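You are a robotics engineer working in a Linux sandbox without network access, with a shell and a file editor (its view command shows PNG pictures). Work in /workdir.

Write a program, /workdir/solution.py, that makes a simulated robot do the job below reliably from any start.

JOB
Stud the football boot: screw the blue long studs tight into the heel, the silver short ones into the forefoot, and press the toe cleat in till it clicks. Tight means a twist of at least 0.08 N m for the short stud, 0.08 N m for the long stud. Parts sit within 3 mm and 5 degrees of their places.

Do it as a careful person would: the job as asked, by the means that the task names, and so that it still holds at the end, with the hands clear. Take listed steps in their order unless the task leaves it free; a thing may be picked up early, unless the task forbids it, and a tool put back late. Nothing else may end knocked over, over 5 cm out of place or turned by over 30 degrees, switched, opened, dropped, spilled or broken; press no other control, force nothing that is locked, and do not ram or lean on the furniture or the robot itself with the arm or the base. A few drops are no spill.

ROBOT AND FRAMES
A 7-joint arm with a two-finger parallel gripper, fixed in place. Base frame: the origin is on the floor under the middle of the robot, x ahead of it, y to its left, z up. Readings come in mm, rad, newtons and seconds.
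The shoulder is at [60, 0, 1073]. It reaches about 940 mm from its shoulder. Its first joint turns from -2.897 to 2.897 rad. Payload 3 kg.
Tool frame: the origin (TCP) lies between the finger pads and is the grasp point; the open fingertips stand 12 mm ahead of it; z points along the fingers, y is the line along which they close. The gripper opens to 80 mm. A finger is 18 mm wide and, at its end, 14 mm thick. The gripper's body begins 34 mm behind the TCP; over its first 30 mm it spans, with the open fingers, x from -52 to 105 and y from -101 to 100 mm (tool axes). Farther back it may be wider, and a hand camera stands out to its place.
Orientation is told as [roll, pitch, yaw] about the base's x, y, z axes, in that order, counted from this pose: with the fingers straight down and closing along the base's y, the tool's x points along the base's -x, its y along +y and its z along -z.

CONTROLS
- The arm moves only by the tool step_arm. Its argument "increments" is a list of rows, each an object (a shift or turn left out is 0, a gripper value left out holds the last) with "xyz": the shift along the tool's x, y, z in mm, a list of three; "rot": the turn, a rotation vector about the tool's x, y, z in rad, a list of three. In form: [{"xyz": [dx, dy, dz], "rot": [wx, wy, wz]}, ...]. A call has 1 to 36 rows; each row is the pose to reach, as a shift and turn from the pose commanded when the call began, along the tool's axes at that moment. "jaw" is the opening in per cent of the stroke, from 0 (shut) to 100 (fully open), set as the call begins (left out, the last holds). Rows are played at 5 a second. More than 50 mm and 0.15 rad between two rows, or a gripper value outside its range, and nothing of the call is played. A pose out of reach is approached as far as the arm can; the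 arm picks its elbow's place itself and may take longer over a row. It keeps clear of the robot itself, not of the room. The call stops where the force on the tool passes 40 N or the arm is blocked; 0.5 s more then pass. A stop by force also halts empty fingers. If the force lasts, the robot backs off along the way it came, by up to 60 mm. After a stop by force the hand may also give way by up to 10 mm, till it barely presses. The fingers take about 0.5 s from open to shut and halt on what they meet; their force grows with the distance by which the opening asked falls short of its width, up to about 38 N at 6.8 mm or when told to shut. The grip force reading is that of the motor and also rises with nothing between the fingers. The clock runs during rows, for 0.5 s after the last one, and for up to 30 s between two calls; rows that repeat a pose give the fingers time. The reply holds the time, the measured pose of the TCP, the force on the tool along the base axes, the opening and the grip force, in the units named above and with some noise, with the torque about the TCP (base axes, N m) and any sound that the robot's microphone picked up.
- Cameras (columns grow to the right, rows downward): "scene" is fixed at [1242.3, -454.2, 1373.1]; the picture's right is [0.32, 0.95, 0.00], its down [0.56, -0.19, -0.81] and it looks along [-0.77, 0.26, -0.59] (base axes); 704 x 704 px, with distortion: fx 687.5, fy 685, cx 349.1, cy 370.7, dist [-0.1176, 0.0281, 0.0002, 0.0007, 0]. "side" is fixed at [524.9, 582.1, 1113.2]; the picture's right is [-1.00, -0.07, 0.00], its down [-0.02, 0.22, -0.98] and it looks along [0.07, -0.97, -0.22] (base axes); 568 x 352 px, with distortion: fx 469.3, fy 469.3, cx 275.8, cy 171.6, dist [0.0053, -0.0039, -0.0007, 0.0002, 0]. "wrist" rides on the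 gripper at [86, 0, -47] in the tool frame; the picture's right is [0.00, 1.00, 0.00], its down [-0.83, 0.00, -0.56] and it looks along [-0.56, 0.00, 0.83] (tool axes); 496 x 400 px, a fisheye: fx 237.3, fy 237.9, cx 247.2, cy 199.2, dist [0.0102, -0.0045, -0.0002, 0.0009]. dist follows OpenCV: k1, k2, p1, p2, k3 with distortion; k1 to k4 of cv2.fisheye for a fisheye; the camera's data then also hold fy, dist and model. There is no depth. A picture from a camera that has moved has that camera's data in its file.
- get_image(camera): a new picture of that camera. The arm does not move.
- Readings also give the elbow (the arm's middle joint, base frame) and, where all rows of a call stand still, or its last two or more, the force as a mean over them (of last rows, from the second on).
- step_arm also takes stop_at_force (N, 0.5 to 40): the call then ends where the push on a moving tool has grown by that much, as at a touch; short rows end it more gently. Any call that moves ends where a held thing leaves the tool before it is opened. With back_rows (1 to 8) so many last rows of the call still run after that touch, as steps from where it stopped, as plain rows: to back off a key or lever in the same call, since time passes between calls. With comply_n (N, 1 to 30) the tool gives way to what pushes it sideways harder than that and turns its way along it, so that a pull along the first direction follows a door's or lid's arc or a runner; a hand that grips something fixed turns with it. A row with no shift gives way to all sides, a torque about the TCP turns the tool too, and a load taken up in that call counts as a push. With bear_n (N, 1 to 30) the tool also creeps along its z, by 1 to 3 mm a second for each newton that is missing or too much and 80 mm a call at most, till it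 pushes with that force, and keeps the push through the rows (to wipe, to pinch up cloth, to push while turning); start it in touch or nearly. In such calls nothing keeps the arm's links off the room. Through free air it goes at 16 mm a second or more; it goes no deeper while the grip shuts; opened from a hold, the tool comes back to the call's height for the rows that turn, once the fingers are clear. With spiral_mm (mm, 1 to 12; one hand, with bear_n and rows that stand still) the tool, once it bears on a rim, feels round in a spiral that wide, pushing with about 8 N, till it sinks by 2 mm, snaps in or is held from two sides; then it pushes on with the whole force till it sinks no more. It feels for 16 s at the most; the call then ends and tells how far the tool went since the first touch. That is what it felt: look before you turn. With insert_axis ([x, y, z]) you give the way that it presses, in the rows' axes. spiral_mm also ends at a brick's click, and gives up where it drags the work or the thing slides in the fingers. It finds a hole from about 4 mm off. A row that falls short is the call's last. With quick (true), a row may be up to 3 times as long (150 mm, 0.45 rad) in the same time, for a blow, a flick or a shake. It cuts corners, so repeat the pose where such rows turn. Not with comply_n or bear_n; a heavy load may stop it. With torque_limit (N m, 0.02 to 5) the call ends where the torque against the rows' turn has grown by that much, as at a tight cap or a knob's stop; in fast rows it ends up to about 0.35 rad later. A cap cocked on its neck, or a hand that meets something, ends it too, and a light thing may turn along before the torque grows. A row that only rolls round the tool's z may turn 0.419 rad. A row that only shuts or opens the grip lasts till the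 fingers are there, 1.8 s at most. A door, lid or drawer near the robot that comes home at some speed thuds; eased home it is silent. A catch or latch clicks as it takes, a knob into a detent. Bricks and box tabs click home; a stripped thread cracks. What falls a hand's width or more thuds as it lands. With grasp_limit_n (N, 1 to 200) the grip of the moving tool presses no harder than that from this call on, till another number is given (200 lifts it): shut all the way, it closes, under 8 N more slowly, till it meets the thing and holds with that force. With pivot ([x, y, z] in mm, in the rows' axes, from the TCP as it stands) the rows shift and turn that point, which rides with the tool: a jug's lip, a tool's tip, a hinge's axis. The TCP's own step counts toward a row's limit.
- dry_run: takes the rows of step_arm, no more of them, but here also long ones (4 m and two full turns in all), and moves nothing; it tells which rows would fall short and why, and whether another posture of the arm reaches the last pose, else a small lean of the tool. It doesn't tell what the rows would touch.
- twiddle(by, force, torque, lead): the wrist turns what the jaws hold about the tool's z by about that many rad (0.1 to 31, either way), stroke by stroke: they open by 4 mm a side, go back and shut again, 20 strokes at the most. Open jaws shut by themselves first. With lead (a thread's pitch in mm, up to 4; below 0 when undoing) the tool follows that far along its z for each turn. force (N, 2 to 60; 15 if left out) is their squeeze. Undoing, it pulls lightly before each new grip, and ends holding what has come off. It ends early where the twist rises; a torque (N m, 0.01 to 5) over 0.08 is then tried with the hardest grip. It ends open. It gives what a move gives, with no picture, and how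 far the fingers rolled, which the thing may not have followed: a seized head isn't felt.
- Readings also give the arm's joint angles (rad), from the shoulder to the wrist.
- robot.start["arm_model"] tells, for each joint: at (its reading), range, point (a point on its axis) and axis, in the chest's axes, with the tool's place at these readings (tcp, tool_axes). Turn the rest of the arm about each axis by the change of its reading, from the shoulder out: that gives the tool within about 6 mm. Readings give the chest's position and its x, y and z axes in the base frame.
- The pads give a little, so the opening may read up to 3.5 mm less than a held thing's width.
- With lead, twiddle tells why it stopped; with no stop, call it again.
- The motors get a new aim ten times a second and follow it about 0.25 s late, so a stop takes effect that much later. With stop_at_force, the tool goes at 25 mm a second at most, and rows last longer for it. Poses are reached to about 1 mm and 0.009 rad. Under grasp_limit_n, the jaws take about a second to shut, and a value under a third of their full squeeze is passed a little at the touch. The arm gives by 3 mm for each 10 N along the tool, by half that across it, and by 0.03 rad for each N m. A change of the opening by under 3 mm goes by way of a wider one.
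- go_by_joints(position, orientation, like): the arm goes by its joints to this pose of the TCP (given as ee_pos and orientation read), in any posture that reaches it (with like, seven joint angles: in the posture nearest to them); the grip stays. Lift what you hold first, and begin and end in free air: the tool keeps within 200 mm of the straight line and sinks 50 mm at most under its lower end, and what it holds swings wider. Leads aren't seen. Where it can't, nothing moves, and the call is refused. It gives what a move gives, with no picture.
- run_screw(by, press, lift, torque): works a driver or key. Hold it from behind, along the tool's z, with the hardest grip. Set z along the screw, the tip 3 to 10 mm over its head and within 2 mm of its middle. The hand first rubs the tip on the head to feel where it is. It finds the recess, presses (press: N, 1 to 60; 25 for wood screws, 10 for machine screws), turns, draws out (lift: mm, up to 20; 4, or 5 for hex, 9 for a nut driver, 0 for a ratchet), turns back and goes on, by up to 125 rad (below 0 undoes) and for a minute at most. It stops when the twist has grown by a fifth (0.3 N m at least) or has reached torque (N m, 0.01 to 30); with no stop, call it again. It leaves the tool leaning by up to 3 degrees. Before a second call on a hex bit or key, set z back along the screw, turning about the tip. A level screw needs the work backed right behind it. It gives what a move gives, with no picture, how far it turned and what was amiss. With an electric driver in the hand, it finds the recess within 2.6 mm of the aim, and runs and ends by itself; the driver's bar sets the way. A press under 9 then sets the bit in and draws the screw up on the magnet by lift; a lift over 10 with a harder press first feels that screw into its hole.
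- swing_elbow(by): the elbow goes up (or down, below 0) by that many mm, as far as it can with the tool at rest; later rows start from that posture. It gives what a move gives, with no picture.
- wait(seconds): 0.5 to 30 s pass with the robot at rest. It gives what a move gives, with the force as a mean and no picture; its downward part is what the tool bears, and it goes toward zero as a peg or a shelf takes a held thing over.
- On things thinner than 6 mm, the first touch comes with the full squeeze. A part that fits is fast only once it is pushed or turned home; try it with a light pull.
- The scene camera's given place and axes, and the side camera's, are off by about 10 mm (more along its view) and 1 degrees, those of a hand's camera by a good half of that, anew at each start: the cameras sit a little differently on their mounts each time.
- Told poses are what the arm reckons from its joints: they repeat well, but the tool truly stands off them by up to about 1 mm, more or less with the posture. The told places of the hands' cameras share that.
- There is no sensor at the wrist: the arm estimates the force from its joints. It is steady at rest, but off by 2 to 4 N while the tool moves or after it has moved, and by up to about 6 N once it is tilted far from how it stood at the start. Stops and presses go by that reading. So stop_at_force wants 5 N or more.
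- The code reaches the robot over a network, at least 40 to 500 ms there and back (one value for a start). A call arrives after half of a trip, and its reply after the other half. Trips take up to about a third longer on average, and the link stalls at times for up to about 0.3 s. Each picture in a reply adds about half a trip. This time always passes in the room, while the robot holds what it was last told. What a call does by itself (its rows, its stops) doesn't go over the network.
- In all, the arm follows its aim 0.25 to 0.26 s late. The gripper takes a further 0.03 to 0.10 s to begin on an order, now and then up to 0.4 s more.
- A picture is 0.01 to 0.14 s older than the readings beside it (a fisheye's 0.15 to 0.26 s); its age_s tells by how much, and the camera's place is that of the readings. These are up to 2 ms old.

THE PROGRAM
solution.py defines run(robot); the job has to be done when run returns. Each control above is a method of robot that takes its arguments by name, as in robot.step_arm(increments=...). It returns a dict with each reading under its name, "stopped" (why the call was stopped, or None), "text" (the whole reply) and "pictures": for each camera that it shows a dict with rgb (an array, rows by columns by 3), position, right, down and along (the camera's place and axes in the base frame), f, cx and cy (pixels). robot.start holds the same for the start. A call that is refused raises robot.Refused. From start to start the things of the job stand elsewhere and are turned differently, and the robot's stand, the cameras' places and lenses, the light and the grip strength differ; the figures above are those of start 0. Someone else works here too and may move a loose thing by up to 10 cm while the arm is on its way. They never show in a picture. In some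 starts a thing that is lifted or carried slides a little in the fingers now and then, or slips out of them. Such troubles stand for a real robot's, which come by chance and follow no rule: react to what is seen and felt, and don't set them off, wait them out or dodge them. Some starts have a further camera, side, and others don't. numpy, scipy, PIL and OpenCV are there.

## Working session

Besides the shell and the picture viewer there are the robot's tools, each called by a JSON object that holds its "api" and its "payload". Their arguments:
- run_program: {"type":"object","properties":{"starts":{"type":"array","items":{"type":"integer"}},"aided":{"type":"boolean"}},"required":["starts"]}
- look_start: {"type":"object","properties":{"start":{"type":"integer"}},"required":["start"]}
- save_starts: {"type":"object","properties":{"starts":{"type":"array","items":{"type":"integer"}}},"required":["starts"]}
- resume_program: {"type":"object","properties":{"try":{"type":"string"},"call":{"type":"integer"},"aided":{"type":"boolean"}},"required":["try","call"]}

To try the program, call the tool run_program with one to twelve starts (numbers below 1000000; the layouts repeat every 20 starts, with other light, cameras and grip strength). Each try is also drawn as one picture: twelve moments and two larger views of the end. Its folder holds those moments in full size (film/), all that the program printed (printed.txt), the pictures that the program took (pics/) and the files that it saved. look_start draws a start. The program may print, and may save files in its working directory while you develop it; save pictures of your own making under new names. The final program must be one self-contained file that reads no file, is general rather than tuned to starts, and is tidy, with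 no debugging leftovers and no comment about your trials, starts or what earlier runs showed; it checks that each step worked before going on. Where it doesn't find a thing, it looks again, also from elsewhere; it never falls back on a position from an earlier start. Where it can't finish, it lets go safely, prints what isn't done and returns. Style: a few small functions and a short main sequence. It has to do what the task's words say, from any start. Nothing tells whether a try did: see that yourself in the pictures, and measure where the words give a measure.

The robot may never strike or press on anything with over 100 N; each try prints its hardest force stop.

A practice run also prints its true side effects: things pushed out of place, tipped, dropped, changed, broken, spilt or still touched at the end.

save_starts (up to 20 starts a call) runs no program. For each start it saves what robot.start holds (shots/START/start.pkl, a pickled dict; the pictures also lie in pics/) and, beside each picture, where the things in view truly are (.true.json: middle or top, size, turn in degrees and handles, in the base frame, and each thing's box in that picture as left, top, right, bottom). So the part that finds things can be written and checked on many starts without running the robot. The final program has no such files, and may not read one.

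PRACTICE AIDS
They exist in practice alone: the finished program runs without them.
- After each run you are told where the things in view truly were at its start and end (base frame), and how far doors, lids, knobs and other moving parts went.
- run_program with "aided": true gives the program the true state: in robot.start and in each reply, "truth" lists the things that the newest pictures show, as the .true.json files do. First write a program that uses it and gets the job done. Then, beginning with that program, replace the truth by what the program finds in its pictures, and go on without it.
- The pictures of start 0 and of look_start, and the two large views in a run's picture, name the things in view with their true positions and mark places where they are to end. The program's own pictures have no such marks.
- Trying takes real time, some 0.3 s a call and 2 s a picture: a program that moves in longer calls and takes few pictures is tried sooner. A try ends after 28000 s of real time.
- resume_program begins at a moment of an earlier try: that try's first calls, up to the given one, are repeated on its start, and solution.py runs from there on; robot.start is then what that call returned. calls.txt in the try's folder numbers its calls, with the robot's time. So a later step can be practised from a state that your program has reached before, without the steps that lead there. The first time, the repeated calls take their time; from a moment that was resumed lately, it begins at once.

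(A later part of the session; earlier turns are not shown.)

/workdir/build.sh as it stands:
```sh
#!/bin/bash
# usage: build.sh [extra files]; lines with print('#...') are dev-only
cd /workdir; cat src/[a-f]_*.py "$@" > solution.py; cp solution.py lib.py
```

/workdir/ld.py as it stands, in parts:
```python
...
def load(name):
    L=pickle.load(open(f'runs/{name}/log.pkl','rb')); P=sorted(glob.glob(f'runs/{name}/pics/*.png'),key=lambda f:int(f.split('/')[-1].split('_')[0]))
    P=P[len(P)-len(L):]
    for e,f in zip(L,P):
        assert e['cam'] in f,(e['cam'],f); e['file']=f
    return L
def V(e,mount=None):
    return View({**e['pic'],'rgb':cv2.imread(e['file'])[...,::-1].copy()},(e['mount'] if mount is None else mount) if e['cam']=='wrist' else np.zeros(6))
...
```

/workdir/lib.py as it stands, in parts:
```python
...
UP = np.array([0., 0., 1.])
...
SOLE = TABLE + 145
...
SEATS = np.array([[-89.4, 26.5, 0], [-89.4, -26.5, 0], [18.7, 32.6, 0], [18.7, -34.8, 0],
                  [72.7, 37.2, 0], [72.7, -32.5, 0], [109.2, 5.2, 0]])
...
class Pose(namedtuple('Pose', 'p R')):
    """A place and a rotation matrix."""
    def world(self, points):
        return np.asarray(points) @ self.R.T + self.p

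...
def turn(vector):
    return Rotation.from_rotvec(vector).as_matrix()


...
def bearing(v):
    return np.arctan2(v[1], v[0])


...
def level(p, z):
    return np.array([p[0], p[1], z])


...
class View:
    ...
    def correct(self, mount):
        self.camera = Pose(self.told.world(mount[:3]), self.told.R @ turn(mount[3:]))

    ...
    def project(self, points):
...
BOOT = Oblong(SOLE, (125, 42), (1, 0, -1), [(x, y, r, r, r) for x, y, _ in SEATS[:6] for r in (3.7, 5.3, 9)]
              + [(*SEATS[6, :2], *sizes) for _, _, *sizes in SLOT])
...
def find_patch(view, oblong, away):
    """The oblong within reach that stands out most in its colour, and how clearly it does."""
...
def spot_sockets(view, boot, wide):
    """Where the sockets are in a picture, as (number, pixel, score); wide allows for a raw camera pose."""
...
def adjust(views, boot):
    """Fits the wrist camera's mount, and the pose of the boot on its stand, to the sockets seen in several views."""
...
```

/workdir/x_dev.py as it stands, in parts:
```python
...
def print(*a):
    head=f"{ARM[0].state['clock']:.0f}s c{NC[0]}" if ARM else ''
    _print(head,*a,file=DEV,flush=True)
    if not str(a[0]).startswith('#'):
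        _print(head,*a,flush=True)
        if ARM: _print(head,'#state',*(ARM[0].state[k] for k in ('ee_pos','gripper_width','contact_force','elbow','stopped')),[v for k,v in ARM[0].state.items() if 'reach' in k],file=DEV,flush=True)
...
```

```bash
cd /workdir && cat src/c_parts.py src/d_bench.py
```

```text
# ---------------------------------------------------------------- the studs and the cleat

FOOT = 9.5  # from a part's origin, where it is held, down to the end of its pin or tongue
LEAST_FIT = {'long stud': .56, 'short stud': .56, 'toe cleat': .8}  # of an outline to the pictures' edges
Part = namedtuple('Part', 'kind tilt pose floor score fit lift', defaults=(None, 0))


def ring(height, radius, half_x=0., half_y=0., n=24):
    angles = (np.arange(n) + .5) * 2 * np.pi / n
    x, y = np.cos(angles), np.sin(angles)
    return np.c_[radius * x + half_x * np.sign(x), radius * y + half_y * np.sign(y), np.full(n, height - FOOT)]


class Shape:
    """Convex pieces, each spanned by rings, and the tilts in degrees at which the whole can rest."""

    def __init__(self, rests, *pieces):
        self.rests, self.corners = rests, np.vstack([np.vstack(rings) for rings in pieces])
        hulls, bits = [ConvexHull(np.vstack(rings)) for rings in pieces], []
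        self.faces = [np.unique(hull.equations.round(6), axis=0) for hull in hulls]
        for piece, hull in enumerate(hulls):
            for (i, corner), j in np.ndenumerate(hull.neighbors):
                left, right = hull.equations[[i, j], :3]
                if j > i and left @ right < .9995:
                    a, b = hull.points[np.delete(hull.simplices[i], corner)]
                    n = int(np.linalg.norm(b - a) / 1.5) + 1
                    bits += [(a + (b - a) * (k + .5) / n, (b - a) / n, left, right, piece) for k in range(n)]
        self.middle, self.along, self.left, self.right, self.piece = map(np.array, zip(*bits))
        self.sharp = (self.left * self.right).sum(1) < .87

    def edges(self, eye):
        """Middles and extents of the bits of edge that show from a place."""
        left, right = self.left @ eye > 0, self.right @ eye > 0
        shown = np.flatnonzero((left != right) | left & right & self.sharp)
        for piece, faces in enumerate(self.faces):
            slope = faces[:, :3] @ eye + 1e-9
            meets = -(self.middle[shown] @ faces[:, :3].T + faces[:, 3] + .02) / slope
            missed = np.maximum(meets[:, slope < 0].max(1), 0) > meets[:, slope > 0].min(1)
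            shown = shown[missed | (self.piece[shown] == piece)]
        return self.middle[shown], self.along[shown]

    def resting(self, tilt, heading, point):
        R = turn(heading * UP) @ turn([0, rad(tilt), 0])
        return Pose(point - (self.corners @ R[2]).min() * UP, R)


def stud(length, lying):
    return Shape((0, 40, 90, lying, 180), [ring(0, 2.4, n=12), ring(5.5, 2.4, n=12)],
                 [ring(5.5, 9.24, n=6), ring(13.5, 9.24, n=6)], [ring(13.5, 7.9), ring(length, 5)])


SHAPES = {'long stud': stud(23.5, 107), 'short stud': stud(18.5, 122), 'toe cleat': Shape(
    (0, 90, 180), [ring(0, 1.5, .7, 8.9, 16), ring(1.2, 1.8, 1, 9.2, 16), ring(6, 1.8, 1, 9.2, 16)],
    [ring(6, 3.3, 2.7, 10.7, 16), ring(15, 3.3, 2.7, 10.7, 16), ring(20, .5, 2.7, 10.5, 16)])}


def match(shape, pose, views, shifts, floor=-np.inf):
    """The best of a grid of shifts by the pictures' edges: its score, its score per pixel and the pose."""
    total = length = 0
    for view in views:
        middle, along = shape.edges(pose.local(view.camera.p))
        middle, along = pose.world(middle), along @ pose.R.T
        start, end = (view.project((middle + half * along)[middle[:, 2] > floor]) for half in (-.5, .5))
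        pixels, angle = (start + end) / 2, 2 * bearing((end - start).T)
        crowd = np.exp(-((pixels[:, None] - pixels) ** 2).sum(2) / 8) * np.cos(angle[:, None] - angle).clip(0)
        weight = gap(start, end) / np.maximum(1, crowd @ gap(start, end) / 5)
        moves = view.project(pose.p + shifts.reshape(-1, 1, 3)) - view.project(pose.p)
        edges = cv2.remap(view.edges, np.float32(pixels + moves), None, cv2.INTER_LINEAR)
        agree = (-edges[..., 0] * np.cos(angle) - edges[..., 1] * np.sin(angle)).clip(-.5, 1.6)
        score = ((agree - .45) @ weight).reshape(shifts.shape[:2])
        total, length = total + (score + cv2.dilate(score, np.ones((3, 3)))) / 2, length + weight.sum()
    return total.max(), total.max() / length + .45, pose.shifted(shifts.reshape(-1, 3)[total.argmax()])


def fit_part(kind, tilt, point, views, floor):
    """The part of this kind and tilt, with its lowest point near the given one, that fits the pictures best.

    It is placed at the given height; its lift tells how much higher it shows.
    """
    shape, heading, lift = SHAPES[kind], 0, 0
    all_round = range(0, 360 if tilt % 180 else 180 if kind == 'toe cleat' else 60, 12)
    for turns, lifts, shifts in ((all_round, [0], grid(7, 7, 1)), ([0], range(-2, 3), grid(2, 2, .5)),
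                                 (range(-9, 10, 3), [0], grid(1.4, 1.4, .35))):
        score, fit, pose, heading, lift = max(
            ((*match(shape, shape.resting(tilt, h, point + z * UP), views, shifts, floor + z - .2), h, z)
             for h, z in product(heading + rad(turns), np.add(lift, lifts))), key=lambda found: found[0])
        point = level(pose.p, point[2])
    return Part(kind, tilt, pose.shifted(-lift * UP), floor, score, fit, lift)


def over_sole(boot, points):
    x, y, _ = np.moveaxis(boot.local(points), -1, 0)
    return abs(y) < np.interp(x, TREAD[:, 0], TREAD[:, 1], 0, 0)


def ring_fit(view, points, block, boot):
    """How much like the middle of a part each point of a level grid looks, leaving out the block and the boot."""
    rays = points - view.camera.p
    base, top, upper, sole = (beyond(pose, halves, points + rays * (z - points[..., 2:]) / rays[..., 2:])
                              for pose, halves, heights in ((block, BLOCK_HALVES, (TABLE, BLOCK_TOP)),
                                                            (boot, BOOT.halves, (SOLE - 70, SOLE))) for z in heights)
    edges = edge_field(view.warp(points), .8, 2.5, .012)
    edges[(abs(top) < 2) | (abs(np.minimum(base, top)) < 2)] = 0
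    hidden = ~view.sees(points) | (points[0, 0, 2] < SOLE < view.camera.p[2]) & (np.minimum(upper, sole) < 9)
    return np.ma.array(outline_fit(edges, [(0, 0, r, r, r) for r in (6, 7.5, 9, 10.5)], 1), mask=hidden)


def spot_parts(views, block, boot, centre, radius):
    """What may be parts, best first; till seen from close by, each counts as an upright stud of its colour."""
    points = grid(radius + 15, radius + 15, 1) + level(centre, 0)
    floors = np.select([over_sole(boot, points), beyond(block, BLOCK_HALVES, points) < 0],
                       [boot.p[2] + TREAD[0, 2], BLOCK_TOP], TABLE)
    score = np.zeros(floors.shape)
    for floor in np.unique(floors):
        fits = np.ma.array([ring_fit(view, points + (floor + FOOT) * UP, block, boot) for view in views])
        score += (floors == floor) * (fits.count(0) > 1) * fits.mean(0).filled(0)
    for seat in boot.world([*SEATS, SEATS[6] + [0, 9, 0], SEATS[6] - [0, 9, 0]]):
        score[gap(points, seat) < 14] = 0
    peaks = (score == cv2.dilate(score, np.ones((13, 13)))) & (score > .17) & (gap(points, centre) < radius)
    parts = []
    for point, floor, value in zip(points[peaks], floors[peaks], score[peaks]):
        point[2] = floor + FOOT
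        _, green, blue = np.median([view.warp(point + grid(4, 4, 2)).mean((0, 1))
                                    for view in views if view.sees(point)], 0) + 20
        parts.append(Part('long stud' if blue > 1.1 * green else 'short stud', 0, Pose(point, np.eye(3)), floor, value))
    return sorted(parts, key=lambda part: -part.score)


def identify(spot, views, block):
    """The part, if any, that explains close views of a spot: lying on a surface, or stuck in the block."""
    point = spot.pose.p
    views, outside = [view for view in views if view.sees(point)], beyond(block, BLOCK_HALVES, point)
    guesses = [(kind, tilt, floor, floor) for floor in ((TABLE, BLOCK_TOP) if abs(outside) < 4 else [spot.floor])
               for kind in SHAPES if (kind == 'long stud') == (spot.kind == 'long stud')
               for tilt in SHAPES[kind].rests]
    if gap(block.world(HOLES), point).min() < 7:
        guesses.append((spot.kind, 0, BLOCK_TOP - 5.5, BLOCK_TOP))
    if gap(block.world(BLOCK_SLOT), point) < 12:
        guesses.append(('toe cleat', 0, BLOCK_TOP + 1, BLOCK_TOP + 7))
    parts = [fit_part(kind, tilt, level(point, foot), views, floor) for kind, tilt, foot, floor in guesses]
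    print('#fit', round(spot.score, 2), [(p.kind[0], p.tilt, round(p.score), round(float(p.fit), 2), int(p.lift)) for p in sorted(parts, key=lambda p: -p.score)[:2]])
    return max((part for part in parts if part.fit > LEAST_FIT[part.kind]), key=lambda part: part.score, default=None)


# ---------------------------------------------------------------- keeping clear of what is on the table

def box(x, y, z, step):
    return np.array(list(product(*(np.linspace(a, b, int((b - a) / step) + 2) for a, b in (x, y, z)))))


FINGER = np.vstack([box((-9, 9), (0, 14), (-10, 12), 4), box((-9, 9), (0, 26), (-34, -10), 8)])
HAND = np.vstack([box((-26, 26), (-102, 102), (-100, -36), 14), box((-52, -20), (-20, 20), (-85, -45), 14),
                  box((20, 100), (-22, 22), (-90, -50), 14), box((-65, 65), (-65, 65), (-260, -100), 28)])
EYE = np.array([86, 0, -47])
LOOK_OFFSETS = (25, 0), (0, 0), (-30, 0), (25, -70), (25, 70), (60, -70), (60, 70)  # from the hand to the point
BALL = np.array([unit(corner) for corner in box((-1, 1), (-1, 1), (-1, -.01), .6)])
CHART_CORNER, CHART_SIZE = np.array([-1100, -1200]), 2400


def body(pose, opening):
    """Points all over the fingers, the hand, the wrist and the forearm."""
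    finger = FINGER + [0, opening / 2, 0]
    wrist, hinge, elbow, _ = posture(pose)
    return np.vstack([pose.world(np.vstack([finger, finger * [1, -1, 1], HAND])),
                      *(wrist + side * hinge + 60 * BALL for side in (-70, 70)),
                      *(point + 85 * BALL for point in np.linspace(wrist, elbow, 6))])


def cells(points):
    return np.int32(points[..., :2] - CHART_CORNER + .5).clip(0, CHART_SIZE - 1)


def map_table(views, block, boot):
    """Points of bare table with how far it stays bare round them, and the outlines of the clutter on it."""
    points = grid(560, 560, 5) + level((block.p + boot.p) / 2, TABLE)
    hues = np.ma.array([np.diff(np.log(view.warp(points, cv2.blur(view.rgb, (3, 3))) + 20.)) for view in views],
                       mask=[np.dstack([~view.sees(points)] * 2) for view in views])
    from_block, from_boot = beyond(block, BLOCK_HALVES, points), beyond(boot, BOOT_HALVES, points)
    votes = abs(hues - np.ma.median(hues[:, abs(from_block - 60) < 30].reshape(-1, 2), 0)).max(3) < .09
    share = votes.mean(0).filled(0)
    seen = (votes.count(0) > 1) & (gap(points, points.mean((0, 1))) < 560)
    plain = cv2.morphologyEx(np.uint8(seen & (share > .7)), cv2.MORPH_OPEN, np.ones((9, 9)))
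    _, labels = cv2.connectedComponents(plain | (from_boot < 100) | (from_block < 50))
    frame = cv2.minAreaRect(np.argwhere(plain & (labels == labels.flat[from_block.argmin()]))[:, ::-1])
    inside = cv2.fillConvexPoly(np.zeros_like(plain), np.int32(cv2.boxPoints(frame)), 1)
    bare = cv2.medianBlur(np.uint8(seen & (share > .3) | (from_block < 30)), 5)
    clutter = inside & seen & ~bare & (from_boot > 60)
    outlines, _ = cv2.findContours(cv2.morphologyEx(clutter, cv2.MORPH_OPEN, np.ones((5, 5))),
                                   cv2.RETR_EXTERNAL, cv2.CHAIN_APPROX_SIMPLE)
    room = 5 * cv2.distanceTransform(bare & inside, cv2.DIST_L2, 5)
    return points[::3, ::3][room[::3, ::3] > 38], [points[line[:, 0, 1], line[:, 0, 0]] for line in outlines]


class Bench:
    """What is known of the things on the table, and the moves that depend on it."""

    def __init__(self, arm):
        self.arm, self.parts, self.fitted, self.failed = arm, [], [], []
        self.holding, self.offered = None, False
        arm.straighten()
        self.boot, views = calibrate(arm)
        self.block, above = find_oblong(arm, BLOCK, self.boot.p)
        self.bare, self.clutter = map_table(views + above, self.block, self.boot)
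        self.note_parts(above, self.block.p)

    def find_boot(self):
        """Looks whether the boot has moved, and what lies on and round it."""
        seen = search_patch(self.arm, BOOT)
        spin = turn(wrap(bearing(seen.R[:, 0]) - bearing(self.boot.R[:, 0]), period=np.pi) * UP)
        views = look_down(self.arm, seen.p)
        boot, score = fit_oblong(views, BOOT, Pose(level(seen.p, self.boot.p[2]), spin @ self.boot.R), range(-9, 10))
        print('#boot', round(score, 2), (boot.world(SEATS) - self.boot.world(SEATS))[[0, 6]].round(1).tolist())
        if gap(boot.world(SEATS), self.boot.world(SEATS)).max() > 3:
            self.fitted = [part._replace(pose=boot.carrying(self.boot.inside(part.pose))) for part in self.fitted]
            self.boot = boot
        self.note_parts(views, self.boot.p)

    def survey(self, centre=None):
        """Looks the table over anew, round the block or round another place."""
        if centre is None:
            self.block, views = find_oblong(self.arm, BLOCK, self.boot.p)
            self.note_parts(views, self.block.p)
        else:
            self.note_parts(look_down(self.arm, centre), centre)

    def note_parts(self, views, centre, radius=260):
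        """Replaces what was known of the parts round a place by what the pictures show."""
        self.parts = [part for part in self.parts if gap(part.pose.p, centre) > radius - 60]
        self.chart()
        self.parts += [spot for spot in spot_parts(views, self.block, self.boot, centre, radius)
                       if self.height(spot.pose.p) < spot.floor + 8
                       and min(gap(self.bare, spot.pose.p).min(), beyond(self.boot, BOOT_HALVES, spot.pose.p)) < 55]
        print('#survey', ' '.join(f'{s.kind[0]}{s.fit or s.score:.2f}@{s.pose.p[0]:.0f},{s.pose.p[1]:.0f}{"^" * int(s.floor > 800)}' for s in self.parts if s.score > .2))
        self.chart()

    def doubt(self, grip):
        """A surcharge on grips much like those that have failed."""
        return sum(gap(grip.pose.p, pose.p) < 15 and np.trace(grip.pose.R.T @ pose.R) > 2.9 for pose in self.failed) / 2

    def chart(self, without=()):
        """Draws how high things stand over the table, a cell to the millimetre."""
        corners = np.array([[-1, -1, 0], [1, -1, 0], [1, 1, 0], [-1, 1, 0]])
        things = [(self.block.world(corners * [*BLOCK_HALVES, 0]), BLOCK_TOP + 1, 1),
                  (self.block.world(corners * [6, 15, 0] + BLOCK_SLOT), BLOCK_TOP + 7, 1),
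                  (self.boot.world(corners * [*BOOT_HALVES, 0]), TABLE + 15, 1),
                  (self.boot.world(np.vstack([TREAD, TREAD[::-1] * [1, -1, 1]])), self.boot.p[2] + TREAD[0, 2], 10),
                  (self.boot.world(corners * [7, 15, 0] + SEATS[6]), self.boot.p[2] + 1, 1)]
        things += [(seat + ring(FOOT, 10), seat[2] + 1, 1) for seat in self.boot.world(SEATS[:6])]
        things += [(outline, TABLE + 230, 50) for outline in self.clutter]
        for part in self.parts + self.fitted:
            if not any(part is other for other in without) and (part.fit or part.score > .22):
                points = part.pose.world(SHAPES[part.kind].corners)
                outline = points[ConvexHull(points[:, :2]).vertices]
                things.append((outline, points[:, 2].max() + 2, 1 if part.fit else 8))
        self.heights = np.zeros((CHART_SIZE, CHART_SIZE), np.uint8)
        for outline, top, rim in sorted(things, key=lambda thing: thing[1]):
            cv2.fillPoly(self.heights, [cells(outline)], round(top - TABLE))
            cv2.polylines(self.heights, [cells(outline)], True, round(top - TABLE), rim)

    def height(self, points):
        return TABLE + self.heights[cells(points)[..., 1], cells(points)[..., 0]]

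    def clash(self, pose, opening, margin):
        """How far the arm would have to rise from a pose to be clear of everything by a margin sideways."""
        points = body(pose, opening)
        return max((self.height(points + shift) - points[:, 2]).max() for shift in margin * ring(FOOT, 1, n=6))

    def allows(self, pose, opening, margin):
        return posture(pose)[3] and self.clash(pose, opening, margin) < 0

    def travel(self, goal, **args):
        """Takes the hand to a pose, or as near over it as is clear: upright on the way, and over what is between."""
        arm = self.arm
        upright = [within_reach(Pose(p, tool(bearing(R[:, 0])))) for p, R in (arm.pose, goal)]
        poses = arm.path(*upright, goal)
        opening = max(arm.width, .8 * args.get('jaw', 0))
        heights = np.array([p[2] + max(self.clash(Pose(p, R), opening, 10) + 18, 0) for p, R in poses])
        apart = abs(np.subtract.outer(*[np.arange(len(poses))] * 2))
        heights = (heights - 25 * (apart - 1).clip(0)).max(1)
        poses = [within_reach(Pose(level(p, z), R)) for (p, R), z in zip(poses, heights)]
        arm.glide(arm.path(Pose(level(arm.pose.p, heights[0]), arm.pose.R)) + poses, **args)
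        if arm.state['elbow'][2] < posture(arm.pose)[2][2] - 20:
            arm.call('swing_elbow', by=200)

    def viewpoints(self, point):
        """Three clear hand poses that show a point from close by, at a slant and from different sides."""
        ways, chosen = [], []
        for roll, (ahead, aside), up in product(rad(range(80, 361, 20)), LOOK_OFFSETS, (60, 95, 150, 260)):
            R = tool(azimuth(point) + roll)
            pose = within_reach(Pose(point - R @ [ahead, aside, up], R))
            sight = pose.world(EYE) - point
            ray = point + np.outer(np.linspace(.25, 1, 20), sight)
            hidden = (self.height(ray) > ray[:, 2]).any() or not self.arm.would_see(pose, point + grid(12, 12, 24))
            cost = np.linalg.norm(sight) / 100 + 5 * (np.arccos(unit(sight)[2]) - .6) ** 2 + abs(aside) / 500
            ways.append((cost + 3 * hidden + abs(roll - self.arm.roll) / 100, bearing(sight), roll, pose))
        for _ in range(3):
            ways.sort(key=lambda way: way[0] + sum((1 + np.cos(way[1] - other[1])) ** 2 / 3 for other in chosen))
            while len(ways) > 3 and not self.allows(ways[0][3].shifted(-18 * UP), 80, 10):
                ways.pop(0)
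            chosen.append(ways.pop(0))
        chosen.sort(key=lambda way: way[2], reverse=self.arm.roll > rad(220))
        print('#views', [(round(float(c), 1), round(np.degrees(b)), round(np.degrees(r)), round(p.p[2])) for c, b, r, p in chosen])
        return [way[3] for way in chosen]

    def look_round(self, point):
        views = []
        for pose in self.viewpoints(point):
            self.travel(pose, jaw=100)
            views.append(self.arm.look())
        return views

    def inspect(self, point):
        """Looks closely at a place and works out which parts lie there, and how."""
        views, found = self.look_round(point), []
        if beyond(self.block, BLOCK_HALVES, point) < 50:
            block, score = fit_oblong(views, BLOCK, self.block, np.arange(-3, 3.1, .75))
            print('#block', round(score, 2), (block.p - self.block.p).round(1))
            self.block = block if score > .4 else find_oblong(self.arm, BLOCK, self.boot.p)[0]
        spots = spot_parts(views, self.block, self.boot, point, 55)
        for spot in [spot for spot in spots if abs(spot.floor - point[2]) < 50][:6]:
            if all(gap(spot.pose.p, part.pose.p) > 13 for part in found):
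                found += filter(None, [identify(spot, views, self.block)])
        print('#seen', [(part.kind, part.tilt, part.pose.p.round(1).tolist()) for part in found])
        self.parts = found + [part for part in self.parts if gap(part.pose.p, point) > 48
                              and all(gap(part.pose.p, other.pose.p) > 14 for other in found)]
        self.chart()
        return found
```

```bash
cd /workdir && cat src/e_plan.py src/f_job.py; cat x_dev.py; cat z.py; cat ld.py
```

```text
# ---------------------------------------------------------------- choosing a grip

PITCHES = np.arange(-32, 53, 2)  # degrees that the hand can lean on the table
MOVES_LEFT = {0: 1, 40: 2, 90: 2.4, 107: 3, 122: 3, 180: 3.6}  # by a part's tilt
# A grip that is not for fitting the part says at which pitch to put it down, and at which tilt it will rest.
Grip = namedtuple('Grip', 'pose width opening release rest')


def put_down(part, R):
    """What is left to do, the best pitch and the resting tilt for a part that is taken with the hand so turned."""
    axis = R.T @ part.pose.R[:, 2]
    tilts = np.degrees(np.arccos((np.sin(rad(PITCHES)) * axis[0] - np.cos(rad(PITCHES)) * axis[2]).clip(-1, 1)))
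    return min((MOVES_LEFT[rest] + abs(tilt - rest) / 25 + (pitch / 160) ** 2, pitch, rest)
               for rest in SHAPES[part.kind].rests for pitch, tilt in zip(PITCHES, tilts) if abs(tilt - rest) < 8)


def least_depth(height, pitch, ahead):
    """How far along the fingers a point at this height has to lie for their tips to be off the ground."""
    return 12 - (height - 9 * abs(np.sin(rad(pitch))) - ahead * np.sin(rad(pitch))) / np.cos(rad(pitch))


def ways_to_grip(part, block):
    """Yields grips with what they cost: mostly the moves that are then left till the part is fitted."""
    shape, cleat = SHAPES[part.kind], part.kind == 'toe cleat'
    all_round = not cleat and part.tilt % 180 == 0
    own = bearing(part.pose.R[:, 1]) - np.pi / 2
    for swing, pitch in product(range(0, 360, 10), (0, -10, 10, -20, 20, -26, 30, -32, 36, 40, 44, 48, 52)):
        heading = rad(swing) + (bearing(block.R[:, 0]) if all_round else own)
        R = tool(heading, rad(pitch))
        if part.tilt and (all_round or swing % 180 == 0):
            cost, release, rest = put_down(part, R)
        else:
            cost, release, rest = MOVES_LEFT[part.tilt], pitch, part.tilt
        skew = abs(np.cos(3 * (heading - own))) / 10 if all_round else abs(np.sin(2 * (heading - own))) / 2
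        across = shape.corners @ part.pose.R.T @ R[:, 1]
        ways = []
        for ahead in (0, -1.5, 1.5, -3, 3, -6.5, 6.5):
            depth = max(least_depth(part.pose.p[2] - part.floor - .7, pitch, ahead),
                        least_depth(shape.resting(rest, 0, 0).p[2] + .5, release, ahead), 5)
            ways += [(cost, ahead, depth, release) for depth in {depth, max(depth, 10)} if depth < 11]
            if part.tilt == pitch == 0 and (swing % 180 == 90 if cleat else ahead == 0):
                ways.append((0, ahead, 10, None))
        for (cost, ahead, depth, release), spare in product(ways, (10, 5)):
            pose = Pose(part.pose.p - R @ [ahead, -(across.max() + across.min()) / 2, depth], R)
            yield (cost + skew + (pitch / 160) ** 2 + (depth / 20) ** 2 + (ahead / 10) ** 2 + .5 / spare,
                   Grip(pose, np.ptp(across), np.ptp(across) + spare, release, rest))


def choose_grip(bench, part):
    """The cheapest grip that is clear; failing that, one that may nudge the neighbours."""
    ways = sorted(((cost + extra + bench.doubt(grip), margin, grip) for cost, grip in ways_to_grip(part, bench.block)
                   for margin, extra in ((3.5, 0), (2.2, .2), (1, 1.4))), key=lambda way: way[0])
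    for ignored in ([part], bench.parts):
        bench.chart(ignored)
        for cost, margin, grip in ways:
            if bench.allows(grip.pose, grip.opening, margin):
                print('#grip', round(cost, 2), 'margin', margin, 'angles', np.degrees(tool_angles(grip.pose.R)).round(),
                      'in hand', grip.pose.local(part.pose.p).round(1), 'open', grip.opening.round(1), 'release', grip.release)
                bench.chart()
                return grip
    bench.failed.append(part.pose)
    raise Trouble(f'there is no way to take hold of a {part.kind}')


def choose_station(bench, part, grip):
    """The hand's pose for putting a part down near by, on bare table and with room for the next grip."""
    held = grip.pose.inside(part.pose)
    bench.chart([part])
    next_grips = (((0, PITCHES[0]), (180, PITCHES[-1])) if grip.rest >= 90
                  else ((0, 0), (180, 0)) if grip.rest else ((90, 0), (-90, 0)))
    for margin in (15, 6):
        for spot in sorted(bench.bare, key=lambda point: gap(point, part.pose.p)):
            if gap(spot, SHOULDER) > 775 or bench.height(spot + grid(35, 35, 5)).max() > TABLE:
                continue
            for heading in azimuth(spot) + rad([-70, -90, 80, -50, 100, -30, -110, 60, 120, 180, 150, 210]):
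                R = tool(heading, rad(grip.release))
                lying = R @ held.R
                pose = Pose(spot - (SHAPES[part.kind].corners @ lying[2]).min() * UP - R @ held.p, R)
                again = spot + 16 * UP + 10 * unit(level(spot - SHOULDER, 0))
                if bench.allows(pose.shifted(2 * UP), grip.opening, margin) and any(
                        bench.allows(Pose(again, tool(bearing(lying[:, 1]) + rad(swing - 90), rad(pitch))), 40, margin)
                        for swing, pitch in next_grips):
                    bench.chart()
                    return pose
    raise Trouble(f'there is no room to put a {part.kind} down')


# ---------------------------------------------------------------- fetching a part

def search(bench, kind, least, tried):
    """Looks closely at the likely spots not yet tried, easiest first, till one holds a part of this kind."""
    def likely(part):
        alike = part.kind == kind if part.fit else (part.kind == 'long stud') == (kind == 'long stud')
        return alike and part.score > least and all(gap(part.pose.p, point) > 12 for point in tried)

    def effort(part):
        failures = sum(gap(part.pose.p, pose.p) < 15 for pose in bench.failed)
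        in_the_way = part.floor > BLOCK_TOP + 50 and part.score > .32
        return failures - 4 * in_the_way + (MOVES_LEFT[part.tilt] if part.fit else 5.5 - 8 * min(part.score, .55))

    for _ in range(6):
        guess = min(filter(likely, bench.parts), key=effort, default=None)
        if not guess:
            break
        point = guess.pose.p
        tried.append(point)
        found = [part for part in bench.inspect(point) if part.kind == kind and gap(part.pose.p, point) < 30]
        if found:
            return min(found, key=lambda part: gap(part.pose.p, point))


def locate(bench, kind):
    """A part of this kind, seen just now; where there is none, the table is looked over anew, place by place."""
    round_boot = bench.boot.world([[0, 130, 0], [0, -130, 0], [210, 0, 0], [-210, 0, 0]])
    round_block = bench.block.world([[0, 200, 0], [0, -200, 0], [240, 0, 0], [-240, 0, 0]])
    places = [*sorted(round_boot, key=lambda place: gap(place, bench.block.p)), *round_block]
    if part := search(bench, kind, .27, []):
        return part
    for least in (.24, .18):
        tried = []
        for place in [None] + [place for place in places if 350 < gap(place, SHOULDER) < 950]:
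            bench.survey(place)
            if part := search(bench, kind, least, tried):
                return part
    raise Lost(f'no {kind} is to be found')


def lower(arm, pose, farther):
    """Lowers the hand to a pose and so much farther, or till it meets something; tells how far above it it ends."""
    arm.touch(Pose(level(pose.p, min(pose.p[2] + 7, arm.pose.p[2])), pose.R), 4)
    for _ in range(2):
        if not arm.touch(pose.shifted(-farther * UP)) or arm.pose.p[2] < pose.p[2] + 1.5:
            break
    return arm.pose.p[2] - pose.p[2]


def approach(bench, pose, **args):
    """Brings the hand over a pose, a little above it."""
    bench.travel(pose.shifted(17 * UP), **args)
    bench.arm.settle(Pose(level(pose.p, bench.arm.pose.p[2]), pose.R))


def take(bench, part, grip):
    """Picks a part up; returns its pose in the hand."""
    arm, pose = bench.arm, grip.pose
    bench.failed.append(pose)
    approach(bench, pose, jaw=grip.opening / .8)
    on_floor = pose.world(FINGER)[:, 2].min() < part.floor + 1
    high = lower(arm, pose, 3 * on_floor)
    print('#lowered', bool(on_floor), (arm.pose.p - pose.p).round(1))
    if high > 2.2:
        raise Trouble(f'the fingers met something on their way to the {part.kind}')
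    if on_floor:
        arm.rise(.7)
    elif arm.miss(pose) > .7:
        arm.move(pose)
    held = arm.pose.inside(part.pose)
    arm.jaws(0)
    print('#width', arm.width, 'expected', grip.width.round(1), 'force', arm.state['gripper_force'])
    if not 9 < arm.width < grip.width + 3:
        raise Trouble(f'the fingers missed the {part.kind}')
    bench.failed.pop()
    bench.parts = [other for other in bench.parts if other is not part]
    bench.holding = part, grip
    bench.chart()
    arm.rise(25)
    return held


def set_down(bench, pose):
    """Puts the held part down and notes where it should be."""
    arm, (part, grip) = bench.arm, bench.holding
    approach(bench, pose)
    if lower(arm, pose, 4) > 10:
        bench.bare = bench.bare[gap(bench.bare, pose.p) > 35]
        raise Trouble(f'something lies where the {part.kind} was to be put down')
    print('#set down', (arm.pose.p - pose.p).round(1), arm.width)
    arm.rise(.4)
    arm.jaws(arm.width + 9)
    bench.holding = None
    bench.parts.append(part._replace(pose=pose.carrying(grip.pose.inside(part.pose)), tilt=0, floor=TABLE))
    bench.chart()
    arm.rise(30)


def fetch(bench, kind):
    """Ends with a part of this kind upright in the fingers, after turning or moving it on the table as needed."""
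    for _ in range(8):
        part = locate(bench, kind)
        grip = choose_grip(bench, part)
        if grip.release is None:
            return take(bench, part, grip)
        station = choose_station(bench, part, grip)
        take(bench, part, grip)
        set_down(bench, station)
    raise Trouble(f'the {kind} would not stand up')


# ---------------------------------------------------------------- fitting it

SINK = 5.7  # how far a part goes into its seat


def seat_pose(bench, seat, ahead=0., depth=10.):
    """The hand's pose with the foot of a part, so held, on its seat; it leans no more than the reach asks."""
    target = bench.boot.world(SEATS[seat])
    outward = unit(level(target - SHOULDER, 0))
    headings = bearing(bench.boot.R[:, 1]) + rad([0, 180]) if STEPS[seat] == 'toe cleat' else [bearing(-outward)]
    for lean, heading in product(rad(np.arange(12)), headings):
        R = turn(lean * np.cross(outward, UP)) @ tool(heading)
        pose = Pose(target - R @ [ahead, 0, depth + FOOT], R)
        if posture(pose.shifted(20 * UP))[3]:
            return pose
    raise Lost('the boot is out of reach')


def see_seat(view, boot, seat):
    """How far from its expected place a socket or the slot is seen, and how clearly."""
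    plane = grid(30, 30, .5) + SEATS[seat]
    outline = SLOT if STEPS[seat] == 'toe cleat' else SOCKET
    point, score = summit(outline_fit(plane_edges(view, boot.world(plane), .5), outline, .5), plane, SEATS[seat], 9)
    return boot.R @ (point - SEATS[seat]), score


def offer(bench, seat, held):
    """Sets the held part's foot on its seat; returns where the hand was aimed."""
    arm, pose = bench.arm, seat_pose(bench, seat, held.p[0], held.p[2])
    approach(bench, pose)
    bench.offered, arm.clicked = True, False
    off, score = see_seat(arm.look(), bench.boot, seat)
    print('#seat', seat, (off @ pose.R).round(1), round(score, 2), 'lean', np.degrees(np.arccos(min(1, -pose.R[2, 2]))).round())
    if score < .3 or np.linalg.norm(off) > 4.5:
        raise Trouble(f'the seat for the {STEPS[seat]} is not free where it was')
    bench.boot, pose = bench.boot.shifted(off / 2), pose.shifted(off / 2)
    high = lower(arm, pose, 8)
    print('#contact', ((arm.pose.p - pose.p) @ pose.R).round(1))
    if not arm.clicked and abs(high) > 7:
        raise Trouble(f'the {STEPS[seat]} did not come down on its seat')
    return pose


def is_tight(arm):
    """Twists a stud with the hardest grip, well over the twist asked for: a tight one forces the jaws apart."""
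    arm.jaws(0)
    widths, twists = [arm.width], []
    for _ in range(4):
        widths.append(arm.call('step_arm', increments=[dict(rot=[0, 0, rad(a)]) for a in (5, 10, 15)])['gripper_width'])
        twists.append(round(float(np.dot(arm.state['wrist_torque'], arm.pose.R[:, 2])), 2))
    print('#tight', widths, twists, arm.state['gripper_force'])
    arm.jaws(27)
    return (widths - np.minimum.accumulate(widths)).max() > .8


def screw_in(bench, pose):
    """Feels the stud into its socket and turns it till it is tight."""
    arm, off = bench.arm, np.zeros(3)
    if bench.holding:
        reply = arm.call('step_arm', increments=[{}] * 3, bear_n=7, spiral_mm=4)
        off = arm.pose.p - pose.p
        print('#spiral', (off @ pose.R).round(1), reply['stopped'])
        if off[2] < -4.5 or arm.width < 9:
            raise Trouble('the stud did not find its socket')
        bench.holding = None
    # The fingers are set back after each run of strokes: low on the hexagon, but off the socket's boss.
    low = pose.world([0, 0, SINK - .8]) + off.clip(-2, 2) / 2
    if np.linalg.norm(off) > 2.5:
        arm.jaws(27)
        arm.settle(Pose(low - 3 * pose.R[:, 2], pose.R))
    for runs in range(7):
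        reply = arm.call('twiddle', by=13.5, lead=.1 if runs else .8, torque=.13)
        print('#twiddle', reply['fingers rolled'], reply.get('strokes'), ((arm.pose.p - pose.p) @ pose.R).round(1), arm.width, arm.state['joint angles'][6], reply['stopped'])
        if arm.width < 19:
            break
        arm.settle(Pose(low, arm.pose.R @ turn(-rad(60) * UP)))
        if (reply['stopped'] or runs > 1) and is_tight(arm):
            return
    raise Trouble('the stud did not screw tight')


def press_in(bench):
    """Presses the cleat, harder each time, till it is heard to click."""
    arm = bench.arm
    arm.jaws(0)
    for push in (dict(bear_n=8, spiral_mm=4), dict(bear_n=16), dict(bear_n=26)):
        if not arm.clicked:
            reply = arm.call('step_arm', increments=[{}] * 8, **push)
            print('#press', push, reply.get('heard'), arm.pose.p, reply['stopped'])
    if not arm.clicked:
        raise Trouble('the cleat did not click')
    bench.holding = None
    arm.jaws(arm.width + 12)


def look_at_seat(bench, seat):
    """The part that stands on a seat, if there is one, and how far it is from home."""
    kind, point = STEPS[seat], bench.boot.world(SEATS[seat])
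    bench.arm.rise(30)
    views = bench.look_round(point + 5 * UP)
    parts = [fit_part(kind, 0, point + z * UP, views, point[2]) for z in (-SINK, -SINK / 2, 0)]
    print('#seated', [(round(part.score), round(float(part.fit), 2), int(part.lift)) for part in parts], (parts[0].pose.p - point).round(1), [round(float(see_seat(v, bench.boot, seat)[1]), 2) for v in views])
    part = max(parts, key=lambda part: part.score)
    proud = part.pose.p[2] + part.lift - FOOT + SINK - point[2]
    return (part, proud) if part.fit > .9 * LEAST_FIT[kind] else (None, np.inf)


def let_go(bench):
    """Leaves the fingers empty and clear; a part that is not caught in its seat goes back on the table."""
    arm = bench.arm
    if bench.holding and arm.width > 5 and not arm.follow(arm.path(arm.pose.shifted(25 * UP)), stop_at_force=12):
        part, grip = bench.holding
        as_it_was = grip._replace(release=np.degrees(tool_angles(grip.pose.R)[1]), rest=part.tilt)
        set_down(bench, choose_station(bench, part, as_it_was))
    bench.holding = None
    arm.jaws(max(arm.width, 20) + 5)
    arm.rise(30)


def recover(bench, seat):
    """Looks at how things stand after trouble. If a part is on the seat, the fingers are set round it."""
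    let_go(bench)
    place = bench.arm.pose.p
    if bench.offered or beyond(bench.boot, BOOT_HALVES, place) < 30:
        bench.find_boot()
    else:
        bench.survey(place if gap(place, bench.block.p) > 150 else None)
    part, proud = look_at_seat(bench, seat) if bench.offered else (None, None)
    bench.offered = bool(part)
    if part:
        pose = seat_pose(bench, seat)
        approach(bench, pose, jaw=35)
        if lower(bench.arm, pose.shifted(np.clip(proud - SINK, -4.5, 0) * UP), 0) > 2:
            raise Trouble(f'the fingers do not go round the {part.kind}')
        return pose


def fit(bench, seat, aim):
    """Fits a part to a seat and sees that it is home; aim is given if the fingers are round one there already."""
    kind = STEPS[seat]
    aim = aim or offer(bench, seat, fetch(bench, kind))
    if kind == 'toe cleat':
        press_in(bench)
    else:
        screw_in(bench, aim)
    part, proud = look_at_seat(bench, seat)
    if proud > 3.2 or kind == 'toe cleat' and not bench.arm.clicked:
        raise Trouble(f'the {kind} is not home')
    bench.fitted.append(part)
    bench.offered = False
    bench.chart()


def persist(step, tries):
    """Runs a step, which is told whether it has failed before, till it works."""
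    for attempt in range(tries):
        try:
            return step(attempt > 0)
        except Trouble as trouble:
            print(f'Setback: {trouble}.')
    raise Lost('too many setbacks')


def run(robot):
    arm, bench = Arm(robot), None
    try:
        bench = persist(lambda _: Bench(arm), 4)
        for seat in range(len(STEPS)):
            persist(lambda again: fit(bench, seat, recover(bench, seat) if again else None), 14)
        print('The boot is studded.')
    except Lost as reason:
        print(f'Not done: {", ".join(STEPS[len(bench.fitted) if bench else 0:])} ({reason}).')
    with suppress(Trouble):
        if bench and bench.holding:
            let_go(bench)
        arm.clear()


# ---- dev logging
import pickle,time,sys,resource
LOG=[]; _print=print; ARM=[]; DEV=open('dev.txt','w'); NC=[0]; EXTRA={}
def print(*a):
    head=f"{ARM[0].state['clock']:.0f}s c{NC[0]}" if ARM else ''
    _print(head,*a,file=DEV,flush=True)
    if not str(a[0]).startswith('#'):
        _print(head,*a,flush=True)
        if ARM: _print(head,'#state',*(ARM[0].state[k] for k in ('ee_pos','gripper_width','contact_force','elbow','stopped')),[v for k,v in ARM[0].state.items() if 'reach' in k],file=DEV,flush=True)
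_call=Arm.call
def call(self,control,**args):
    if not ARM: ARM.append(self)
    NC[0]+=1
    r=_call(self,control,**args)
    if r.get('heard'): print('#heard',r['heard'])
    if r['stopped'] and ('stop_at_force' not in args or 'left' in r['stopped']) and control!='twiddle' and 'spiral_mm' not in args: print('#stopped',r['stopped'][:80],r['ee_pos'],r['gripper_width'])
    return r
Arm.call=call
def look(self,camera='wrist'):
    NC[0]+=1
    r=self.robot.get_image(camera=camera); pic=r['pictures'][camera]
    v=View(pic,self.mount) if camera=='wrist' else View(pic)
    f=sys._getframe(1)
    LOG.append(dict(pic={**pic,'rgb':None},cam=camera,pose=tuple(self.pose),mount=self.mount,truth=r.get('truth'),width=self.width,call=NC[0],who=f.f_code.co_name+'/'+f.f_back.f_code.co_name,extra=EXTRA.copy()))
    return v
Arm.look=look
_take=take
def take(bench,part,grip):
    held=_take(bench,part,grip); EXTRA.update(held=tuple(held),kind=part.kind,boot=tuple(bench.boot),block=tuple(bench.block),release=grip.release); bench.arm.look(); return held
_run=run
def run(robot):
    t=time.time()
    try: _run(robot)
    finally: pickle.dump(LOG,open('log.pkl','wb')); print('real',round(time.time()-t),'cpu',round(time.process_time()),'MB',resource.getrusage(0).ru_maxrss//1024)
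from ld import *
L=load('030_start102'); print([(e['call'],e['who'][:12]) for e in L[:22]])
S=[x for x in L if x['who'].startswith('search_patch') and x['cam']=='wrist'][:2]; C=[x for x in L if x['who'].startswith('calibrate')]
rows=[]
for k in (0,1):
    v=V(S[k],np.zeros(6)); boot,sc=find_patch(v,BOOT,None); cal=[V(x,np.zeros(6)) for x in C[8*k:8*k+8]]
    print(boot.p,np.degrees(bearing(boot.R[:,0])),sc)
    for b in (boot,Pose(boot.p,turn(np.pi*UP)@boot.R)):
        print([[round(float(s),2) for *_,s in spot_sockets(x,b,True)] for x in cal])
    rows.append([v.rgb,cal[0].rgb,cal[2].rgb])
save('v/a.png',rows)
import pickle,glob,json
from lib import *
def load(name):
    L=pickle.load(open(f'runs/{name}/log.pkl','rb')); P=sorted(glob.glob(f'runs/{name}/pics/*.png'),key=lambda f:int(f.split('/')[-1].split('_')[0]))
    P=P[len(P)-len(L):]
    for e,f in zip(L,P):
        assert e['cam'] in f,(e['cam'],f); e['file']=f
    return L
def V(e,mount=None):
    return View({**e['pic'],'rgb':cv2.imread(e['file'])[...,::-1].copy()},(e['mount'] if mount is None else mount) if e['cam']=='wrist' else np.zeros(6))
def at(L,call,n=3):
    i=max(i for i,e in enumerate(L) if e['call']<=call); return L[i-n+1:i+1]
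def near(e,p,names=STEPS):
    return min((t for t in e['truth'] if t['name'] in names),key=lambda t:np.linalg.norm(np.array(t['centre'])[:2]-np.array(p)[:2]))
def crop(v,p,parts=(),half=32,zoom=5):
    u=v.project(np.array(p,float)); x0,y0=int(u[0])-half,int(u[1])-half
    im=cv2.copyMakeBorder(v.rgb,200,200,200,200,cv2.BORDER_CONSTANT)[y0+200:y0+200+2*half,x0+200:x0+200+2*half]
    im=cv2.resize(im,None,fx=zoom,fy=zoom,interpolation=cv2.INTER_CUBIC)
    for part,col in zip(parts,[(255,0,0),(0,255,0),(255,255,0)]):
        m,a=SHAPES[part.kind].edges(part.pose.local(v.camera.p)); 
        for q in v.project(part.pose.world(m)): cv2.circle(im,tuple(np.int32((q-[x0,y0]+.5)*zoom)),1,col,-1)
    return im
def save(name,rows):
    w=max(sum(i.shape[1] for i in r) for r in rows)
    cv2.imwrite(name,np.vstack([cv2.copyMakeBorder(np.hstack(r),0,0,0,w-sum(i.shape[1] for i in r),cv2.BORDER_CONSTANT) for r in rows])[...,::-1])
```

```bash
cd /workdir && ./build.sh && cat > z.py <<'E'
from ld import *
import time
L=load('030_start102')
S=[x for x in L if x['who'].startswith('search_patch') and x['cam']=='wrist'][:2]; C=[x for x in L if x['who'].startswith('calibrate')]
for k in (0,1):
    v=V(S[k],np.zeros(6)); boot,sc=find_patch(v,BOOT,None); cal=[V(x,np.zeros(6)) for x in C[8*k:8*k+8]]
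    print(boot.p,np.degrees(bearing(boot.R[:,0])),sc, [ (t['centre'],t.get('turn')) for t in S[k]['truth'] if 'boot' in t['name']])
    for b in (boot,Pose(boot.p,turn(np.pi*UP)@boot.R)):
        for x in cal: x.correct(np.zeros(6))
        print([round(sum(float(s) for *_,s in spot_sockets(x,b,True)),2) for x in cal])
        t=time.time()
        try: adjust(cal,b)
        except Trouble as e: print(e)
        print(time.time()-t)
E
python3 z.py; cat t14.py
```

```text
[ 425. -430.  865.] 138.0 2.1694453 [([433.0, -441.0, 792.0], None)]
[1.42, 2.04, 2.24, 1.69, 2.66, 3.18, 0.98, 2.17]
#adjust [12.7, 30.845, -39.961, -0.001, -0.055, -0.008, 423.421, -426.305, -0.367, 0.182, 0.012] 898.2 14 0.38
the sockets are not to be made out
5.960733413696289
[3.7, 3.68, 5.41, 5.05, 6.37, 6.63, 3.23, 5.91]
#adjust [-27.017, 2.673, -14.437, -0.021, 0.169, -0.096, 430.958, -432.748, 0.044, -0.073, 0.18] 873.0 14 0.06
the sockets are not to be made out
5.275817155838013
[ 430. -435.  865.] 138.0 2.1165254 [([433.0, -441.0, 792.0], None)]
[1.97, 2.34, 2.65, 1.97, 2.17, 2.42, 2.19, 2.62]
#adjust [52.108, 50.266, -5.354, 0.149, -0.384, 0.209, 426.489, -426.332, 0.165, -0.112, -0.226] 881.1 17 0.41
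4.596573352813721
[3.72, 3.74, 5.19, 5.2, 6.3, 6.76, 3.16, 5.86]
#adjust [-3.86, 6.687, -5.576, -0.006, 0.015, -0.011, 432.36, -441.853, 0.001, 0.002, 0.023] 865.3 47 0.21
4.516842842102051
from ld import *
import sys,lib
lib.print=lambda *a: None
out={}
for s in sys.argv[1:]:
    L=load(s); cal=[V(x,np.zeros(6)) for x in L if x['who'].startswith('calibrate')][:8]
    first=[x for x in L if x['who'].startswith('search_patch') and x['cam']=='wrist'][0]
    boot,_=find_patch(V(first,np.zeros(6)),BOOT,None)
    boot=max(boot, Pose(boot.p, turn(np.pi * UP) @ boot.R), key=lambda b: sum(s for view in cal[::2] for *_, s in spot_sockets(view, b, True)))
    mount,boot=adjust(cal,boot); out[s]=(mount,tuple(boot))
    T={}
    for e in L:
        for t in e['truth'] or []:
            if t['name'] in STEPS and t['centre'][2]>860 and e['who'].endswith('look_at_seat'):
                k=gap(boot.world(SEATS),np.array(t['centre'])).argmin()
                T.setdefault(k,np.array(t['centre'])-boot.world(SEATS[k])-[0,0,6 if k<2 else 4])
    print(s,(mount[:3]-L[-1]['mount'][:3]).round(1),boot.p.round(1),np.degrees(boot.R[2,:2]).round(2),' '.join(str(T[k].round(1)) for k in sorted(T)),flush=True)
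pickle.dump(out,open(f'cal_{sys.argv[1]}.pkl','wb'))
```

```bash
cd /workdir && cat > z.py <<'E'
from ld import *
import time
L=load('030_start102')
S=[x for x in L if x['who'].startswith('search_patch') and x['cam']=='wrist'][:2]; C=[x for x in L if x['who'].startswith('calibrate')]
mount=np.array([-3.86, 6.687, -5.576, -0.006, 0.015, -0.011])
k=0
v=V(S[k],np.zeros(6)); boot,sc=find_patch(v,BOOT,None); cal=[V(x,np.zeros(6)) for x in C[8*k:8*k+8]]
b=Pose(boot.p,turn(np.pi*UP)@boot.R)
true=Pose(np.array([432.36,-441.85,865.3]),turn(.023*UP)@b.R)
for x in cal:
    sp=spot_sockets(x,b,True); x.correct(mount); px=x.project(true.world(SEATS))
    print([(k,round(float(np.linalg.norm(px[k]-p)),1),round(float(s),2)) for k,p,s in sp])
    x.correct(np.zeros(6))
def misfit(x):
    R = turn(x[8:]) @ b.R
    P=Pose(level(x[6:8], SOLE + abs(R[2, :2]) @ [115, 55]), R)
    errors = [x[8:10]]
    for view, spots in zip(cal, seen):
        view.correct(x[:6])
        pixels = view.project(P.world(SEATS))
        errors += [pixels[k] - pixel for k, pixel, _ in spots]
    return np.concatenate(errors)
seen=[spot_sockets(x,b,True) for x in cal]
x0=np.r_[np.zeros(6), b.p[:2], 0, 0, 0]
for kw in (dict(loss='soft_l1', f_scale=.5, x_scale='jac'),dict(loss='soft_l1', f_scale=3, x_scale='jac'),dict(loss='linear',x_scale='jac'),dict(loss='soft_l1', f_scale=.5, x_scale=[5,5,5,.01,.01,.01,5,5,.01,.01,.01])):
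    r=least_squares(misfit,x0,**kw); print(r.x.round(3),r.nfev,r.status,np.median(abs(r.fun)))
E
python3 z.py; ls runs | grep -E "^0(2[2-8]|30)" | tr '\n' ' '
```

```text
[(0, 0.8, 0.74), (1, 1.4, 0.55), (2, 0.6, 0.55), (3, 0.5, 0.62), (4, 0.9, 0.68), (5, 0.1, 0.55)]
[(0, 0.4, 0.68), (1, 0.9, 0.55), (2, 0.6, 0.77), (3, 0.6, 0.48), (4, 1.4, 0.58), (5, 0.7, 0.63)]
[(0, 0.5, 0.9), (1, 0.4, 0.95), (2, 0.2, 1.02), (3, 0.3, 0.69), (4, 0.3, 0.9), (5, 0.2, 0.95)]
[(0, 1.7, 0.8), (1, 1.9, 0.76), (2, 0.7, 1.02), (3, 0.2, 0.87), (4, 0.8, 0.71), (5, 0.3, 0.89)]
[(0, 0.6, 1.16), (1, 0.6, 1.02), (2, 0.8, 1.15), (3, 0.2, 0.89), (4, 0.7, 1.14), (5, 0.2, 1.01)]
[(0, 0.5, 1.1), (1, 0.6, 1.21), (2, 0.4, 1.01), (3, 0.5, 1.2), (4, 0.3, 0.91), (5, 0.3, 1.21)]
[(0, 0.9, 0.64), (1, 1.0, 0.6), (2, 0.8, 1.1), (3, 0.6, 0.89)]
[(0, 0.3, 0.9), (1, 0.7, 0.8), (2, 0.2, 1.17), (3, 0.8, 0.75), (4, 0.9, 1.27), (5, 1.0, 1.01)]
[   0.    0.    0.    0.    0.    0.  425. -430.    0.    0.    0.] 15 3 10.867614251355917
[-2.88300e+00  6.55500e+00 -5.98500e+00 -7.00000e-03  1.00000e-02
 -7.00000e-03  4.32434e+02 -4.41932e+02  0.00000e+00  5.00000e-03
  1.80000e-02] 14 2 0.255597704083101
[-2.89000e+00  6.56300e+00 -5.99600e+00 -7.00000e-03  1.00000e-02
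 -7.00000e-03  4.32438e+02 -4.41933e+02  0.00000e+00  5.00000e-03
  1.80000e-02] 6 2 0.2579858231415244
[-2.84000e+00  6.51700e+00 -5.86200e+00 -7.00000e-03  1.00000e-02
 -7.00000e-03  4.32396e+02 -4.41919e+02  1.00000e-03  4.00000e-03
  1.70000e-02] 17 2 0.2449970009018898
022_start69 022_start74 023_start60 023_start61 023_start62 023_start63 023_start64 023_start65 023_start66 023_start67 023_start68 024_start70 024_start71 024_start72 024_start73 024_start75 024_start76 024_start77 024_start78 024_start79 025_start81 025_start86 026_start86 027_start86 028_start101 028_start80 028_start82 028_start85 028_start89 028_start92 028_start93 028_start94 028_start95 028_start96 028_start97 028_start99 030_start102 030_start104 030_start105 030_start106 030_start107 030_start108 030_start110 030_start111 030_start113 030_start114 030_start117 030_start119 
```

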